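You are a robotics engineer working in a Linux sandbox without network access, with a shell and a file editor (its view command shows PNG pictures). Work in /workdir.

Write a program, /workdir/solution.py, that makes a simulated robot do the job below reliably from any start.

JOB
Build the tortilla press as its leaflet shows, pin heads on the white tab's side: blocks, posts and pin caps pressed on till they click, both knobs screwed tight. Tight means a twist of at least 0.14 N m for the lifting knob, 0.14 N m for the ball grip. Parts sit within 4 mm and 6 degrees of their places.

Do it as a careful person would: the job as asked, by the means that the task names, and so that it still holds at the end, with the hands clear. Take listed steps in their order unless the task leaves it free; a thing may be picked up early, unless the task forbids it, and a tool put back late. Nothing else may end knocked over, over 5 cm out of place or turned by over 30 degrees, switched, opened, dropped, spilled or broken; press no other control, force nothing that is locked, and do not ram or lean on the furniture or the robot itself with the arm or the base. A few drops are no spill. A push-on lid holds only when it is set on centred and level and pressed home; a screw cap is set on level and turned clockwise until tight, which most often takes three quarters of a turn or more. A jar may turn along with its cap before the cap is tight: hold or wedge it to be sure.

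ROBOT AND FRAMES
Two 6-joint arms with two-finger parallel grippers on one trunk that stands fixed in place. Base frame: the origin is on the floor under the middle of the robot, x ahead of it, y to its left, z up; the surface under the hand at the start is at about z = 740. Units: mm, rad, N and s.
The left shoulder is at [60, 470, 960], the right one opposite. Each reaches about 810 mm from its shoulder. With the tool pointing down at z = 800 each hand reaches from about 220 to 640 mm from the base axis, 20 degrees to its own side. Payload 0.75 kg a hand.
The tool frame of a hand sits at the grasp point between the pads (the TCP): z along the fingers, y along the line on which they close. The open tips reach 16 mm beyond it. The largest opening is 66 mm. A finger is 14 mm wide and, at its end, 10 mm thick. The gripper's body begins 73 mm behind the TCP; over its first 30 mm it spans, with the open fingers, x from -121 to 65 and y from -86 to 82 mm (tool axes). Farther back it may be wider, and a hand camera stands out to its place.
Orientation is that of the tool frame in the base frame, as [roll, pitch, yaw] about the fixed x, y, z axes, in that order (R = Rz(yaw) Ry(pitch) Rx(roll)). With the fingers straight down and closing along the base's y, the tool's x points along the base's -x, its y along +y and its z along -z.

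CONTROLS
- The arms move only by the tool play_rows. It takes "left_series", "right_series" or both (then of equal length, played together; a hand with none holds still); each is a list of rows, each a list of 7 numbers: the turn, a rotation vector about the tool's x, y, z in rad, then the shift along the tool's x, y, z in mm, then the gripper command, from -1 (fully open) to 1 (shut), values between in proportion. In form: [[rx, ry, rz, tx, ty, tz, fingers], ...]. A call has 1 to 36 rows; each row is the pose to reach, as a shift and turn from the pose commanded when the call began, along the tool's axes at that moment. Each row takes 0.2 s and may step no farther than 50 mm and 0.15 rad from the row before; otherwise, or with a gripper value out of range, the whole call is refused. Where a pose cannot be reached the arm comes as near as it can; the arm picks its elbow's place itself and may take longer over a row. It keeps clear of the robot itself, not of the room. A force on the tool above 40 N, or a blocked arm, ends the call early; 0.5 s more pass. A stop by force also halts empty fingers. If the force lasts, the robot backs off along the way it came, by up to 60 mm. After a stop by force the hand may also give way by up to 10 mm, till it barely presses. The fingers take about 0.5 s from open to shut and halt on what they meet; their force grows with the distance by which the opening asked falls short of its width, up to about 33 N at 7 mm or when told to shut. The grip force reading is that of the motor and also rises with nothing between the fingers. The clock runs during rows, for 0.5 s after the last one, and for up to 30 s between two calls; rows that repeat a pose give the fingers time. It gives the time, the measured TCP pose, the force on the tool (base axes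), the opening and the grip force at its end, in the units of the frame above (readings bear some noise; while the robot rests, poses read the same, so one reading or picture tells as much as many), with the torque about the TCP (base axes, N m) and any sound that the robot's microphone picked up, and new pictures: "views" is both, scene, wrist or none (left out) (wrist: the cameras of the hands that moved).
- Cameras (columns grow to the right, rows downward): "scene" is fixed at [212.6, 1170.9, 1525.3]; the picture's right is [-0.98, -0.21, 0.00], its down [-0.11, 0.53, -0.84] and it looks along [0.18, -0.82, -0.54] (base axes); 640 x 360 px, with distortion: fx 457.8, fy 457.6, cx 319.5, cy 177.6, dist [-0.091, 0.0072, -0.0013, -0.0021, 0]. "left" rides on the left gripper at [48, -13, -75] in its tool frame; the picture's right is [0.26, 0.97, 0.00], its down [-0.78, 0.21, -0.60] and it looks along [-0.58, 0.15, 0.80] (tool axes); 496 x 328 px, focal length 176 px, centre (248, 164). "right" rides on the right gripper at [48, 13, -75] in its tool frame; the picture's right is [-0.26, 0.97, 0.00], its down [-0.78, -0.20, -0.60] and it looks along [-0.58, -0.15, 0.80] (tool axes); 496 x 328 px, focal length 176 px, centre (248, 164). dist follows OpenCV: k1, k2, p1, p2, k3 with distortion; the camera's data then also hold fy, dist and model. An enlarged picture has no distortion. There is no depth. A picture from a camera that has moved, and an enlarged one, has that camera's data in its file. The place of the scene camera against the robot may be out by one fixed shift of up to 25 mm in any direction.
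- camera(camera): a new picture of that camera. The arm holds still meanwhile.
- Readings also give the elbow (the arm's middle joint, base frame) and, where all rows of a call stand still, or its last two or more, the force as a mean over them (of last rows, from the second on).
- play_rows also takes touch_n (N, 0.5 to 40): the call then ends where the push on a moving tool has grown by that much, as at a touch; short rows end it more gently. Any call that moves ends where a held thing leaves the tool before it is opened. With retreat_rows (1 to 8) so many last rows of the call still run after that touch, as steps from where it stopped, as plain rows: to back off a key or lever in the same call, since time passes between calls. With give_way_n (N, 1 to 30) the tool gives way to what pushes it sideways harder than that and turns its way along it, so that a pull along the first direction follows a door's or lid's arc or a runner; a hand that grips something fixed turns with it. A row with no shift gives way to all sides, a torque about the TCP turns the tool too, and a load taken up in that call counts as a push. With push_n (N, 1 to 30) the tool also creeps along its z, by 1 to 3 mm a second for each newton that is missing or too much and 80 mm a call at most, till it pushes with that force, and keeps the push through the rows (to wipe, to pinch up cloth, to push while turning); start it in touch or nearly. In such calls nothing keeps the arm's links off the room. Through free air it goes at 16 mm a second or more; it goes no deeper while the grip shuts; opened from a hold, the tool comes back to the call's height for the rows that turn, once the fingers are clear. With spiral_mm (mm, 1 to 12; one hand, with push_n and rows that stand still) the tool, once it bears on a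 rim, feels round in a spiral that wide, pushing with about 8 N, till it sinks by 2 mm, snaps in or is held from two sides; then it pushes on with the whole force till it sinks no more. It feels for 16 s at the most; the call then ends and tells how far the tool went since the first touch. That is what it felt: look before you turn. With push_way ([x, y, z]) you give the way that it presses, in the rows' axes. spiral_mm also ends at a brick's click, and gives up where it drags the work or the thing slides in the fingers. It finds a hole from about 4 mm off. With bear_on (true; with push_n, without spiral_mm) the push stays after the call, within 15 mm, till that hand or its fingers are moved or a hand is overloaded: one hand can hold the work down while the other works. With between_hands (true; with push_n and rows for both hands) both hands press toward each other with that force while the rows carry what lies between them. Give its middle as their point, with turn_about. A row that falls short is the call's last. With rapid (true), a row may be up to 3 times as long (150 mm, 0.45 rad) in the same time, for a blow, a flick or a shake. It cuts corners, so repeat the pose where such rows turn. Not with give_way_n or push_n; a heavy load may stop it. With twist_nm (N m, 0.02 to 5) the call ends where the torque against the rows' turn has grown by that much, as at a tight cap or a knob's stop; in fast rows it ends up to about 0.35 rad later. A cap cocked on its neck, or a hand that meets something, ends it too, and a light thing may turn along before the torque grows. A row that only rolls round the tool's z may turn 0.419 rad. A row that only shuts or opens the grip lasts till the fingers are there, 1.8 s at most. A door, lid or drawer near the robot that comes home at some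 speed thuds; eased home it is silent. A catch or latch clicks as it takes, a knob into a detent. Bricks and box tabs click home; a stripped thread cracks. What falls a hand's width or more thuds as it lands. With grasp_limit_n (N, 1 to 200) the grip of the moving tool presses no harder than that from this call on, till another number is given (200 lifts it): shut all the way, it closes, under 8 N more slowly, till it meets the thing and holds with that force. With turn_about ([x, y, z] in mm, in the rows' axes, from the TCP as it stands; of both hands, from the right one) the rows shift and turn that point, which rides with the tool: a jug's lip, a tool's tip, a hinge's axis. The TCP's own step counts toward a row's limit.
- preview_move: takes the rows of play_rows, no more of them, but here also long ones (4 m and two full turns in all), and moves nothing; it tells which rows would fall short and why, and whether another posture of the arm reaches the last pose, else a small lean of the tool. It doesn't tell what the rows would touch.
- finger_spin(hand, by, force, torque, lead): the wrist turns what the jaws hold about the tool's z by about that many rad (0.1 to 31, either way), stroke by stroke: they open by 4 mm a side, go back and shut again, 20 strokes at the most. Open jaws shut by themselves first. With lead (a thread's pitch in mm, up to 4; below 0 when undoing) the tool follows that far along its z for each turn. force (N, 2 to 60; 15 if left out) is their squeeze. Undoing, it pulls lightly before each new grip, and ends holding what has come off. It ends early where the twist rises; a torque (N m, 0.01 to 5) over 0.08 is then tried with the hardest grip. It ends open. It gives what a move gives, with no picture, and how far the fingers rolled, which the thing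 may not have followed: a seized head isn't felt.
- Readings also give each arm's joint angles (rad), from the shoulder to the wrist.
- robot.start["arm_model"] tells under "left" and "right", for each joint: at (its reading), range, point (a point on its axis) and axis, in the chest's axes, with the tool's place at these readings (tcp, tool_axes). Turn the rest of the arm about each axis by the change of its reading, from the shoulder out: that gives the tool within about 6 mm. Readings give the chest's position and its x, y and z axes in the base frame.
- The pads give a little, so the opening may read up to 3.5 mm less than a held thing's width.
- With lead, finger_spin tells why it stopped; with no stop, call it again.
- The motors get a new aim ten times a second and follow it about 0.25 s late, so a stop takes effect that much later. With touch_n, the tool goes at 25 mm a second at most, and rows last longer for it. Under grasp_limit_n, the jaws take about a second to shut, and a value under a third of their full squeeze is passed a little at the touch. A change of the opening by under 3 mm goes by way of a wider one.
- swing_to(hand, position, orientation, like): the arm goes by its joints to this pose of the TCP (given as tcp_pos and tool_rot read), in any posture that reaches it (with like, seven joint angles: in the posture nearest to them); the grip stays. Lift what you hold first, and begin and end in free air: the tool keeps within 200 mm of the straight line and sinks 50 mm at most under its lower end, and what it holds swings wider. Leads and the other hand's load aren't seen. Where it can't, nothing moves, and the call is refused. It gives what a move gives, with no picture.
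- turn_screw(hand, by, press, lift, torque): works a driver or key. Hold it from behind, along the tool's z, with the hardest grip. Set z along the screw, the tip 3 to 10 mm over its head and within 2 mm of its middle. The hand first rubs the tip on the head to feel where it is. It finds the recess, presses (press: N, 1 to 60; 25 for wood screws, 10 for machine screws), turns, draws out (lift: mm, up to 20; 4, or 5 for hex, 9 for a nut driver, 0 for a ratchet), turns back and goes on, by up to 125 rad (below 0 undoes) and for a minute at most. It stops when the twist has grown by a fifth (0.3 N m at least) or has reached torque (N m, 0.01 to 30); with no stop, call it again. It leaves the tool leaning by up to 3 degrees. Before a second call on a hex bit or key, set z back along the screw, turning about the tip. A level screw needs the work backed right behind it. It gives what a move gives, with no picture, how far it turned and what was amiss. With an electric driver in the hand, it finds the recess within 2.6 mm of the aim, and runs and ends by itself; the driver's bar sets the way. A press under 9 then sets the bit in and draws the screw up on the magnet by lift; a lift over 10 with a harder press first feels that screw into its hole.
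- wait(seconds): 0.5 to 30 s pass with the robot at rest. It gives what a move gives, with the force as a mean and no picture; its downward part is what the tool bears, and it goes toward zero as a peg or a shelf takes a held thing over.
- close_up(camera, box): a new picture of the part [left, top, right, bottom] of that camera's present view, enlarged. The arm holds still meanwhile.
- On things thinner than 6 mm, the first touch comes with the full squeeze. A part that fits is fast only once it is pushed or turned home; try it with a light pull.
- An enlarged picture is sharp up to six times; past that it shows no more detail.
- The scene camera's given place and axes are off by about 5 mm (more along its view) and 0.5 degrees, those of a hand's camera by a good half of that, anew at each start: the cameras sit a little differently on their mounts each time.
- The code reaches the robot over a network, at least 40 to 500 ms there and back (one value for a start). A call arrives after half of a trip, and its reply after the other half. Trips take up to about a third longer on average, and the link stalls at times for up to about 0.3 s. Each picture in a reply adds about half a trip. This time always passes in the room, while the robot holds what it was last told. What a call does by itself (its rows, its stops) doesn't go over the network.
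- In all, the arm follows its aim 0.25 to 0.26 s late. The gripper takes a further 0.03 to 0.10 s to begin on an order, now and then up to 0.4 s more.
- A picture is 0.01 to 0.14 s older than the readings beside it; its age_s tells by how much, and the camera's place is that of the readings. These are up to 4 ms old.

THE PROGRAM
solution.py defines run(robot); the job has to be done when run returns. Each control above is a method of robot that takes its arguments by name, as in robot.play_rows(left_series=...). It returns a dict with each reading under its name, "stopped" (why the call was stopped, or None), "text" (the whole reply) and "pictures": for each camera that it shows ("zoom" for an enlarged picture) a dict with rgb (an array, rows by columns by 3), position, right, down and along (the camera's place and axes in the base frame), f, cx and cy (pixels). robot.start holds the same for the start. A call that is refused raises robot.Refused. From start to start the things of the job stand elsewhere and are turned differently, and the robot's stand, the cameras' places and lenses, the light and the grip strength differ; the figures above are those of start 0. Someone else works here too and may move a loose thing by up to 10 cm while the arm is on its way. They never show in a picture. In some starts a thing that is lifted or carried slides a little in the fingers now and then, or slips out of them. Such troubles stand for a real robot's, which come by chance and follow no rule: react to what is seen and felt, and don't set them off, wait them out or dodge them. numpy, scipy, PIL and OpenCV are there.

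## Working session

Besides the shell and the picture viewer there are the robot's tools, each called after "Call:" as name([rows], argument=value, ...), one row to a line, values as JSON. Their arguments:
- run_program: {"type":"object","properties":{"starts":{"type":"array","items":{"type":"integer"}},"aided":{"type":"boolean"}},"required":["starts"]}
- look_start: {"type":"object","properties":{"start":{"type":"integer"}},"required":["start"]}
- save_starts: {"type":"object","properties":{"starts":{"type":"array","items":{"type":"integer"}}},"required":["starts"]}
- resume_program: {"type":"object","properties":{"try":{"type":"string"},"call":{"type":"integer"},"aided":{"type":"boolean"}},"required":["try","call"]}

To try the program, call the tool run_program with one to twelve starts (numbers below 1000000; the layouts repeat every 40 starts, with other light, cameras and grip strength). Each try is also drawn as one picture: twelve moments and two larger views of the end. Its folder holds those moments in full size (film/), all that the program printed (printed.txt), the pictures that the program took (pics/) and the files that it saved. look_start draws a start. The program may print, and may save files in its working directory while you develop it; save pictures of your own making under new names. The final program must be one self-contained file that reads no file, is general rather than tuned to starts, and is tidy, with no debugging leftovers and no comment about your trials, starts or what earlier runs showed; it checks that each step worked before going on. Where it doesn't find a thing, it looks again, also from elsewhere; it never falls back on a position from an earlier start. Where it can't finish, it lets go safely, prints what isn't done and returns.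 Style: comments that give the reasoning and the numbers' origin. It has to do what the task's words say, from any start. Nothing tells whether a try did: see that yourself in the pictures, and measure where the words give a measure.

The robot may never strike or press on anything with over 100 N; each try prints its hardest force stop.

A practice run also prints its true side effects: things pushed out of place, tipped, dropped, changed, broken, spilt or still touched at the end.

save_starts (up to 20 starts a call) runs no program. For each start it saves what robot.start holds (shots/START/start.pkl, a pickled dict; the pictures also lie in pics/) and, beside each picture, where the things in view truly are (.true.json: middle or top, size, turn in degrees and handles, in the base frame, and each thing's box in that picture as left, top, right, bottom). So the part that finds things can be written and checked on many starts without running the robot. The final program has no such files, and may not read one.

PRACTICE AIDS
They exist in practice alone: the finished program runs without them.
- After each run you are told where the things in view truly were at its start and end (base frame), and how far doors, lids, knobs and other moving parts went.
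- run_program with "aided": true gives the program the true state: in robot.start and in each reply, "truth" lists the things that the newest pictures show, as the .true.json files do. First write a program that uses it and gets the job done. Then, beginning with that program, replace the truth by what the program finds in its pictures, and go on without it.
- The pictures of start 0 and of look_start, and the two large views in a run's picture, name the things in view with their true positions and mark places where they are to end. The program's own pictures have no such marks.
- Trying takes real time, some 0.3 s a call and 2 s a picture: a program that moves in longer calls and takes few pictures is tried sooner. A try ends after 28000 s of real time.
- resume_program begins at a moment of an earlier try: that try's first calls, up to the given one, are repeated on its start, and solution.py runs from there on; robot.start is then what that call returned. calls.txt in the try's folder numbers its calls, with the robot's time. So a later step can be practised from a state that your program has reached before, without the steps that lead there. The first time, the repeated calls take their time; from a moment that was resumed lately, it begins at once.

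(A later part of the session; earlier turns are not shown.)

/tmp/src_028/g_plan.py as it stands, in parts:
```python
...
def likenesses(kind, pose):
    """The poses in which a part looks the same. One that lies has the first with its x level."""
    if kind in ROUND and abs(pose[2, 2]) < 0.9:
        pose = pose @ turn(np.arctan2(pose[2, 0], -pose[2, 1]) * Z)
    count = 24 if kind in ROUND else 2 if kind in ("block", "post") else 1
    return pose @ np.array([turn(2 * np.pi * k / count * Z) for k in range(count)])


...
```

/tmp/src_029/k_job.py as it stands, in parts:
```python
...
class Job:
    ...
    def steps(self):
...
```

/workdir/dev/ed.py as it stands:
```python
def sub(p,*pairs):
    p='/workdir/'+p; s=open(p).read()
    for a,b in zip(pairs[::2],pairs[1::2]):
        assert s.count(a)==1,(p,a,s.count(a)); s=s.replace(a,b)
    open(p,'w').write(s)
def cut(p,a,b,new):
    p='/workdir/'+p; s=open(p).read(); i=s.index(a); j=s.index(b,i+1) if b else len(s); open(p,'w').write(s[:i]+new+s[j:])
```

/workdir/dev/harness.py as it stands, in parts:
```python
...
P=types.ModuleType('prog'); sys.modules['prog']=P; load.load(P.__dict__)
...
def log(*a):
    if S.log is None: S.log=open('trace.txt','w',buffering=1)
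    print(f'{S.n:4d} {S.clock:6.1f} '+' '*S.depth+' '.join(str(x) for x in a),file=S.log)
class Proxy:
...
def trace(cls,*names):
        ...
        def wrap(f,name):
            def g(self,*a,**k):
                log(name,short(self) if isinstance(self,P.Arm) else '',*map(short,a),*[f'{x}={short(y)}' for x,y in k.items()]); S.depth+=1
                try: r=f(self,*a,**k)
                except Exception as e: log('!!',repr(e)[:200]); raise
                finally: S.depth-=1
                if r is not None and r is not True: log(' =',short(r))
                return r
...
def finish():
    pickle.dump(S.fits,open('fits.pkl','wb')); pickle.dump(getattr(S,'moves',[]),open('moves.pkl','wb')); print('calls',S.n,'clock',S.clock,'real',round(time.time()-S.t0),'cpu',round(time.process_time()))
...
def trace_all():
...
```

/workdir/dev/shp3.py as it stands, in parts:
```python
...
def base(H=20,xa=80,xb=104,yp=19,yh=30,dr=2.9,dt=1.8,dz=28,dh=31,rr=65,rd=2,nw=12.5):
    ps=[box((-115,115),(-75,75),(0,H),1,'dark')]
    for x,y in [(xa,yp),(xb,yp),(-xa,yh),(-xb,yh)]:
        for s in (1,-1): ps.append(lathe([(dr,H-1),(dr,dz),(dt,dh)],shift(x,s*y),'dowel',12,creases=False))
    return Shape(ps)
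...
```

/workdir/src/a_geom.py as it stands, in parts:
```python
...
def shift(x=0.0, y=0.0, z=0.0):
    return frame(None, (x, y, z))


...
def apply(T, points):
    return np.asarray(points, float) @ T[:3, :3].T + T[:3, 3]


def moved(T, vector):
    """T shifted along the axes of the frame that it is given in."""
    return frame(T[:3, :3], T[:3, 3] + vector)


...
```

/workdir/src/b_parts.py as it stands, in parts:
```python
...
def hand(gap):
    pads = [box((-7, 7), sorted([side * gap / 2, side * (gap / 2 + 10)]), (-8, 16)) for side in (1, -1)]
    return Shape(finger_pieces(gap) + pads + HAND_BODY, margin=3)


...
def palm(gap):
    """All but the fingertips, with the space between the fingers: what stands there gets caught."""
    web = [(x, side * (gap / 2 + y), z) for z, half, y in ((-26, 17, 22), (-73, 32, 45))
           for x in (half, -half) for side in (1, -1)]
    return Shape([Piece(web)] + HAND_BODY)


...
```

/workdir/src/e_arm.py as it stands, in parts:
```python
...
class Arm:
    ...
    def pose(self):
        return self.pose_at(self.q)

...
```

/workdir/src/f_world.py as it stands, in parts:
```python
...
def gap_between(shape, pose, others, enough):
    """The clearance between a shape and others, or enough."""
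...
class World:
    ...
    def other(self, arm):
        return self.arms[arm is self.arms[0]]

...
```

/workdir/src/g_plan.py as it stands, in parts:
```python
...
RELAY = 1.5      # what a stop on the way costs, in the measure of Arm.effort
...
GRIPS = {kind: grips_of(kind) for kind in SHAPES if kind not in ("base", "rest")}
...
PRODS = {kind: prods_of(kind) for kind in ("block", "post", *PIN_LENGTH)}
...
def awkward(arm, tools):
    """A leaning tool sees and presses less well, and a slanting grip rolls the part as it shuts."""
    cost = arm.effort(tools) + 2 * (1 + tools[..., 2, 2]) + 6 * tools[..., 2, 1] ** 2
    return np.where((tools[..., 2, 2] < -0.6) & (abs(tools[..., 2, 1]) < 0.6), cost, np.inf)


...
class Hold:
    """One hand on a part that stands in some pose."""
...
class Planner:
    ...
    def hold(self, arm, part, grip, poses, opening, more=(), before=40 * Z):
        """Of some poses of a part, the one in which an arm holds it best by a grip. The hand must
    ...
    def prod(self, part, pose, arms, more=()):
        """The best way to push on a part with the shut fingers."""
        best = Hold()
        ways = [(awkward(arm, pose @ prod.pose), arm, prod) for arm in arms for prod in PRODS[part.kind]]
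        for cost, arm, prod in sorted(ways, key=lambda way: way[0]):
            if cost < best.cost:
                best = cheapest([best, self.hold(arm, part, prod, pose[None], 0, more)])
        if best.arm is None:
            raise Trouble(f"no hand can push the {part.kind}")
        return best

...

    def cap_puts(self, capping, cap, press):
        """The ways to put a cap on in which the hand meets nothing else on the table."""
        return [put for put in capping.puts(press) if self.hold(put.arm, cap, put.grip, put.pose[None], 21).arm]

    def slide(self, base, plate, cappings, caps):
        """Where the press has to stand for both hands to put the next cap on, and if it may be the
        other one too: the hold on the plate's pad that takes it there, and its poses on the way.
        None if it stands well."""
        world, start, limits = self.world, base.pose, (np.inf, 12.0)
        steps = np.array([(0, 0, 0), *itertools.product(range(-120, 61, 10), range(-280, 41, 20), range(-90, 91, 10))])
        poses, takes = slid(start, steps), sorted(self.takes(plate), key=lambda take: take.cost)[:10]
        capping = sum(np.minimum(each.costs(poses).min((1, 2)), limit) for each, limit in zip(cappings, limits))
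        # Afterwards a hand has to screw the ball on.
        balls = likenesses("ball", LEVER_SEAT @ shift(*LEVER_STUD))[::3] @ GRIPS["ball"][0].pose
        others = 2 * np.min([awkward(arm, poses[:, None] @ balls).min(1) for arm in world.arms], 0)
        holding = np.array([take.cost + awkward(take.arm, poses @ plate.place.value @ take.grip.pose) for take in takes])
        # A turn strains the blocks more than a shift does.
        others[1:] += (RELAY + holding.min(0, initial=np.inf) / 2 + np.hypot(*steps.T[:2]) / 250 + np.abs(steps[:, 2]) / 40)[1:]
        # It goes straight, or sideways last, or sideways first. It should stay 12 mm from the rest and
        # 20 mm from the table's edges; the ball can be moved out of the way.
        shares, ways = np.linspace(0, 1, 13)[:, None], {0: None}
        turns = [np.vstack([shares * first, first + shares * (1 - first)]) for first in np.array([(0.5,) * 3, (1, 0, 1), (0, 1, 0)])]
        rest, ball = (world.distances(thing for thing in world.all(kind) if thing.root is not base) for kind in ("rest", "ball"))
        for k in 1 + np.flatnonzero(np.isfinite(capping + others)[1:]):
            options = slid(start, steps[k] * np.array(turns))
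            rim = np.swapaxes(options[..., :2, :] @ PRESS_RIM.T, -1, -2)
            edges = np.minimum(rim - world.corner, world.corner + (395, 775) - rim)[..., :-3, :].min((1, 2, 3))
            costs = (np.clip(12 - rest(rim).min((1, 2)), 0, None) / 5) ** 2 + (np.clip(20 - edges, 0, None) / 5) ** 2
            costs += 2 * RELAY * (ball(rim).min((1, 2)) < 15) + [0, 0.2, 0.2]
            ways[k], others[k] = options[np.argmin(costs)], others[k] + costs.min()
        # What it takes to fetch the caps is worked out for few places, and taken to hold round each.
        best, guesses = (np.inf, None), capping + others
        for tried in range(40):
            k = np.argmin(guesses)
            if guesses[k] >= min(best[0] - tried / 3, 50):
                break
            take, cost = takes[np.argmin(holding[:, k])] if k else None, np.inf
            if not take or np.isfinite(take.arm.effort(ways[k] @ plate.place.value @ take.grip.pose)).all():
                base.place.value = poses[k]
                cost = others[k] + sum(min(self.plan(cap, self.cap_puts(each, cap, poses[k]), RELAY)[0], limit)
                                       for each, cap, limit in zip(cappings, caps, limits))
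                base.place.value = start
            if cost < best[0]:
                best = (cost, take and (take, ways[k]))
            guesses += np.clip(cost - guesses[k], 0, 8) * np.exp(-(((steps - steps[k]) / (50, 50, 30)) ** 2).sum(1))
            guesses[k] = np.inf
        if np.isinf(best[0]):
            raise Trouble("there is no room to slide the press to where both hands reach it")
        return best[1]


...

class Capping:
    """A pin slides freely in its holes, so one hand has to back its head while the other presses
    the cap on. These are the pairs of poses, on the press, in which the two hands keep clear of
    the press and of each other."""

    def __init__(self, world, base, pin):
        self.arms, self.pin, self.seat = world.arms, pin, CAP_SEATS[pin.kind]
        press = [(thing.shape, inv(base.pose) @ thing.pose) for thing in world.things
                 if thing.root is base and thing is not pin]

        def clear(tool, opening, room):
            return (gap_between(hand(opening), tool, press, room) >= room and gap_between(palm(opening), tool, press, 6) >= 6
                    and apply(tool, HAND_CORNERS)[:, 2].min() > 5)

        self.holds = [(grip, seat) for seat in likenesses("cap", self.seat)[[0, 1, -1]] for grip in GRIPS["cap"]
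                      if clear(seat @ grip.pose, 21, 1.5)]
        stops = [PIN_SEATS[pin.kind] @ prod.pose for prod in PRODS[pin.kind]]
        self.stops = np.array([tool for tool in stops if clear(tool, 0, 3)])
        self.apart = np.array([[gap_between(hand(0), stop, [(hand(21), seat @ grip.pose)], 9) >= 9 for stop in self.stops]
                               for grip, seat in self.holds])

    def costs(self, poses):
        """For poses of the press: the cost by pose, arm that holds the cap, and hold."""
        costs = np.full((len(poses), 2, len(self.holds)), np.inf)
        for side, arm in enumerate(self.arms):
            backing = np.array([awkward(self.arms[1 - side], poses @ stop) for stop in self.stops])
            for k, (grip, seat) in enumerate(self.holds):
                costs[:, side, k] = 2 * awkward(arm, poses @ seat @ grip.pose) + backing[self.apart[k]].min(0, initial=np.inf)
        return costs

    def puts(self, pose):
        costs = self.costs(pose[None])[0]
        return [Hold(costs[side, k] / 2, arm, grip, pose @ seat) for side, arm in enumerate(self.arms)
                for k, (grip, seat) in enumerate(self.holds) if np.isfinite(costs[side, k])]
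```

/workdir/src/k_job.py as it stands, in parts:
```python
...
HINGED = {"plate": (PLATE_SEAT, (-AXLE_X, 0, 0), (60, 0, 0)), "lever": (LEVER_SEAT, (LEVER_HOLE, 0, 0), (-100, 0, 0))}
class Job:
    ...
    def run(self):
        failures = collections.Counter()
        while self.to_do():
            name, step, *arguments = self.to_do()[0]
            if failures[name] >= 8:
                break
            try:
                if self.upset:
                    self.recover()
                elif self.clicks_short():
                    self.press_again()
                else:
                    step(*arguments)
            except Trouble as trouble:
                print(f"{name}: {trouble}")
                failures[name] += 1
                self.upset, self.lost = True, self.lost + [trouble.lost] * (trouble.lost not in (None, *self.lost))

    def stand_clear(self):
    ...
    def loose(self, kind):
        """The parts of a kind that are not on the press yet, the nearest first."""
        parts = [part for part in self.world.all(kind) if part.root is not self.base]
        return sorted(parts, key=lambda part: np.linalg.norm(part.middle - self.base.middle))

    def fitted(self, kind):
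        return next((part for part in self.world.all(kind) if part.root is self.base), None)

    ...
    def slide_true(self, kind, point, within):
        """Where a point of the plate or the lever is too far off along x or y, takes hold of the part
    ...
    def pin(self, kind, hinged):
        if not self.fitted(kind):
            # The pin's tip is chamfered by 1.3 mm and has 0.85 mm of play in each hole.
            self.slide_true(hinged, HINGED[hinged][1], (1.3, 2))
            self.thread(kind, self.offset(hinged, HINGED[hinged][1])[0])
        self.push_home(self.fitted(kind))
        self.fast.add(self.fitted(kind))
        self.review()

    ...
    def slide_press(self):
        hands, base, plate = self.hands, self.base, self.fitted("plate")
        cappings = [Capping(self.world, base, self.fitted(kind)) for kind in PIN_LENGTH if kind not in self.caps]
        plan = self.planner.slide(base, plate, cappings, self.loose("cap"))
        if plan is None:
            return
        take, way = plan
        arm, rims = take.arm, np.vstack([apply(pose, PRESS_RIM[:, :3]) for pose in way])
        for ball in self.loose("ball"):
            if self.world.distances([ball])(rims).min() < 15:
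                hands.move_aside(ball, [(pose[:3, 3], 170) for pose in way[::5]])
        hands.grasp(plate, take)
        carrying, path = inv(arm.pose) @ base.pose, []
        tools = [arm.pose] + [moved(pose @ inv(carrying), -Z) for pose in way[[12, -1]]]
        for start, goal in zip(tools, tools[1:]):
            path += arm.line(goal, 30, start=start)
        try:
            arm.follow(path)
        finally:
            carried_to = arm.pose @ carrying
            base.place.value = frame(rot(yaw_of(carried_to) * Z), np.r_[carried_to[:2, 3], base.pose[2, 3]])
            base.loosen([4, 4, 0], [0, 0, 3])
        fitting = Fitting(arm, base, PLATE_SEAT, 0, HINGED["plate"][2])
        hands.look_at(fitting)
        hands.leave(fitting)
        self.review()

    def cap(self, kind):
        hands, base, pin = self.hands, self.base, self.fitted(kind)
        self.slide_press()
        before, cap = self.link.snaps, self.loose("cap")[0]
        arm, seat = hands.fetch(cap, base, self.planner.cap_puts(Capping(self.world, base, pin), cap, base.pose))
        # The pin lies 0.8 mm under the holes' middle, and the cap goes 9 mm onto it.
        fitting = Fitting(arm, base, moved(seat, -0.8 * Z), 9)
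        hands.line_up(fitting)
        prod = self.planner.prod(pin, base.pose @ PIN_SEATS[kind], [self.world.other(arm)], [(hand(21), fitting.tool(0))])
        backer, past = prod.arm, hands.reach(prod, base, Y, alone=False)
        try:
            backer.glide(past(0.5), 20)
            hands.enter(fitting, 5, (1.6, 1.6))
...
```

```bash
cd /workdir/dev; python3 - <<'E'
from ed import *
cut('src/g_plan.py',"    def cap_puts(self","        steps = np.array([(0, 0, 0), *",'''    def slide(self, base, plate, tasks):
        """Where the press has to stand for the first of some tasks, and if it may be for the others
        too: the hold on the plate's pad that takes it there, and its poses on the way. None if it
        stands well."""
        world, start, limits = self.world, base.pose, (np.inf, 12.0, 12.0)
''')
cut('src/g_plan.py',"        capping = sum(np.minimum(","        holding = np.array(",'''        working = sum(np.minimum(task.costs(poses), limit) for task, limit in zip(tasks, limits))
''')
sub('src/g_plan.py',"        others[1:] += (RELAY + holding.min(0, initial=np.inf) / 2 + np.hypot(*steps.T[:2]) / 250 + np.abs(steps[:, 2]) / 40)[1:]\n",
"        sliding = 4 + holding.min(0, initial=np.inf) / 2 + np.hypot(*steps.T[:2]) / 250 + np.abs(steps[:, 2]) / 30\n        sliding[0] = 0\n",
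"np.isfinite(capping + others)[1:]","np.isfinite(working + sliding)[1:]",
"ways[k], others[k] = options[np.argmin(costs)], others[k] + costs.min()","ways[k], sliding[k] = options[np.argmin(costs)], sliding[k] + costs.min()",
"fetch the caps is","fetch the parts is","(np.inf, None), capping + others","(np.inf, None), working + sliding",
'''                cost = others[k] + sum(min(self.plan(cap, self.cap_puts(each, cap, poses[k]), RELAY)[0], limit)
                                       for each, cap, limit in zip(cappings, caps, limits))
''','''                cost = sliding[k] + sum(min(self.plan(task.part, task.puts(poses[k]), RELAY)[0], limit)
                                        for task, limit in zip(tasks, limits))
''',"to where both hands reach it","to where the hands can work on it",
'''        best = Hold()
        ways = [(awkward(arm, pose @ prod.pose)''','''        best, before = Hold(), 30 * Z - 12 * (pose[:3, 2] if part.kind in PIN_LENGTH else -Z)
        ways = [(awkward(arm, pose @ prod.pose)''',"self.hold(arm, part, prod, pose[None], 0, more)","self.hold(arm, part, prod, pose[None], 0, more, before)")
cut('src/g_plan.py',"class Capping:",None,'''class Capping:
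    """A pin slides freely in its holes, so one hand has to back its head while the other presses
    the cap on. These are the pairs of poses, on the press, in which the two hands keep clear of
    the press and of each other."""

    def __init__(self, planner, pin, cap):
        self.planner, self.part, base = planner, cap, pin.root
        press = [(thing.shape, inv(base.pose) @ thing.pose) for thing in planner.world.things
                 if thing.root is base and thing is not pin]

        def clear(tool, opening, room):
            return (gap_between(hand(opening), tool, press, room) >= room and gap_between(palm(opening), tool, press, 6) >= 6
                    and apply(tool, HAND_CORNERS)[:, 2].min() > 5)

        self.holds = [(grip, seat) for seat in likenesses("cap", CAP_SEATS[pin.kind])[[0, 1, -1]] for grip in GRIPS["cap"]
                      if clear(seat @ grip.pose, 21, 1.5)]
        stops = [PIN_SEATS[pin.kind] @ prod.pose for prod in PRODS[pin.kind]]
        self.stops = np.array([tool for tool in stops if clear(tool, 0, 3)])
        self.apart = np.array([[gap_between(hand(0), stop, [(hand(21), seat @ grip.pose)], 9) >= 9 for stop in self.stops]
                               for grip, seat in self.holds])

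    def ways(self, poses):
        """For poses of the press: each arm, grip and seat for the cap, with its costs. Both hands
        come from above and from the pin's ends."""
        def costs(arm, tool, out):
            return np.maximum(awkward(arm, poses @ tool), awkward(arm, poses @ moved(tool, (0, out, 30))))

        for arm in self.planner.world.arms:
            backing = np.array([costs(self.planner.world.other(arm), stop, -12) for stop in self.stops])
            for (grip, seat), apart in zip(self.holds, self.apart):
                yield arm, grip, seat, 2 * costs(arm, seat @ grip.pose, 17) + backing[apart].min(0, initial=np.inf)

    def costs(self, poses):
        return np.min([costs for *_, costs in self.ways(poses)], 0)

    def puts(self, pose):
        return [Hold(cost / 2, arm, grip, pose @ seat) for arm, grip, seat, cost in self.ways(pose)
                if np.isfinite(cost) and self.planner.hold(arm, self.part, grip, (pose @ seat)[None], 21).arm]


class Crowning:
    """The same for the ball grip, which takes one hand."""
    SEAT = LEVER_SEAT @ shift(*LEVER_STUD)

    def __init__(self, planner, ball):
        self.planner, self.part = planner, ball

    def costs(self, poses):
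        tools = poses[:, None] @ likenesses("ball", self.SEAT)[::3] @ GRIPS["ball"][0].pose
        return 2 * np.min([awkward(arm, tools).min(1) for arm in self.planner.world.arms], 0)

    def puts(self, pose):
        return self.planner.puts(self.part, pose @ self.SEAT, 40 * Z)
''')
cut('src/k_job.py',"        cappings = [Capping(","        if plan is None:",'''        pins = [self.fitted(kind) for kind in PIN_LENGTH if kind not in self.caps]
        tasks = [Capping(self.planner, pin, cap) for pin, cap in zip(pins, self.loose("cap"))]
        plan = self.planner.slide(base, plate, tasks + [Crowning(self.planner, ball) for ball in self.loose("ball")])
''')
sub('src/k_job.py',"self.planner.cap_puts(Capping(self.world, base, pin), cap, base.pose))","Capping(self.planner, pin, cap).puts(base.pose))",
'''        if not self.fitted(kind):
            # Askew, the plate would leave the fingers no room beside the posts.
            self.slide_true(hinged, HINGED[hinged][2], (9, 3.5 if kind == "knob" else 9))
''','''        if not self.fitted(kind):
            if kind == "ball":
                self.slide_press()
            else:
                # Askew, the plate would leave the fingers no room beside the posts.
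                self.slide_true(hinged, HINGED[hinged][2], (9, 3.5))
''',
'''            except Trouble as trouble:
                print(f"{name}: {trouble}")
                failures[name] += 1
                self.upset, self.lost = True, self.lost + [trouble.lost] * (trouble.lost not in (None, *self.lost))
''','''            except Exception as trouble:
                print(f"{name}: {trouble}")
                failures[name] += 1
                self.upset, lost = True, getattr(trouble, "lost", None)
                self.lost += [lost] * (lost not in (None, *self.lost))
''','''            except Trouble as trouble:
                print(f"clearing''','''            except Exception as trouble:
                print(f"clearing''')
sub('dev/harness.py',"                except Exception as e: log('!!',repr(e)[:200]); raise","                except Exception as e: log('!!',repr(e)[:200],'' if isinstance(e,P.Trouble) else traceback.format_exc(limit=-3)); raise")
E
(timeout 570 python3 mock.py 18 8 0 > /tmp/m0.txt 2>&1 &  timeout 570 python3 mock.py 14 2 12 13 > /tmp/m1.txt 2>&1; wait); cat /tmp/m0.txt /tmp/m1.txt | uniq -c;  grep -c "OUT OF" /tmp/mock/{18,8,0,14,2,12,13}.txt; for n in 18 8 0 14 2 12 13; do grep -A1 -h "  = (Hold\|slide_press" /tmp/mock/$n.txt | grep -c "= (Hold"; done
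```

```text
      1 corner [305. -98.] base [421. 276.]
      1 The tortilla press is built.
      1 18 359 792 cpu 205
      1 corner [ 233. -131.] base [353. 224.]
      1 The tortilla press is built.
      1 14 357 790 cpu 172
      1 corner [ 245. -227.] base [405.  98.]
      1 The tortilla press is built.
      1 2 371 837 cpu 187
      1 corner [ 200. -308.] base [352.  48.]
      1 The tortilla press is built.
      1 12 362 801 cpu 165
/tmp/mock/18.txt:0
/tmp/mock/8.txt:0
/tmp/mock/0.txt:0
/tmp/mock/14.txt:0
/tmp/mock/2.txt:0
/tmp/mock/12.txt:0
/tmp/mock/13.txt:0
5
2
3
3
3
2
1
```

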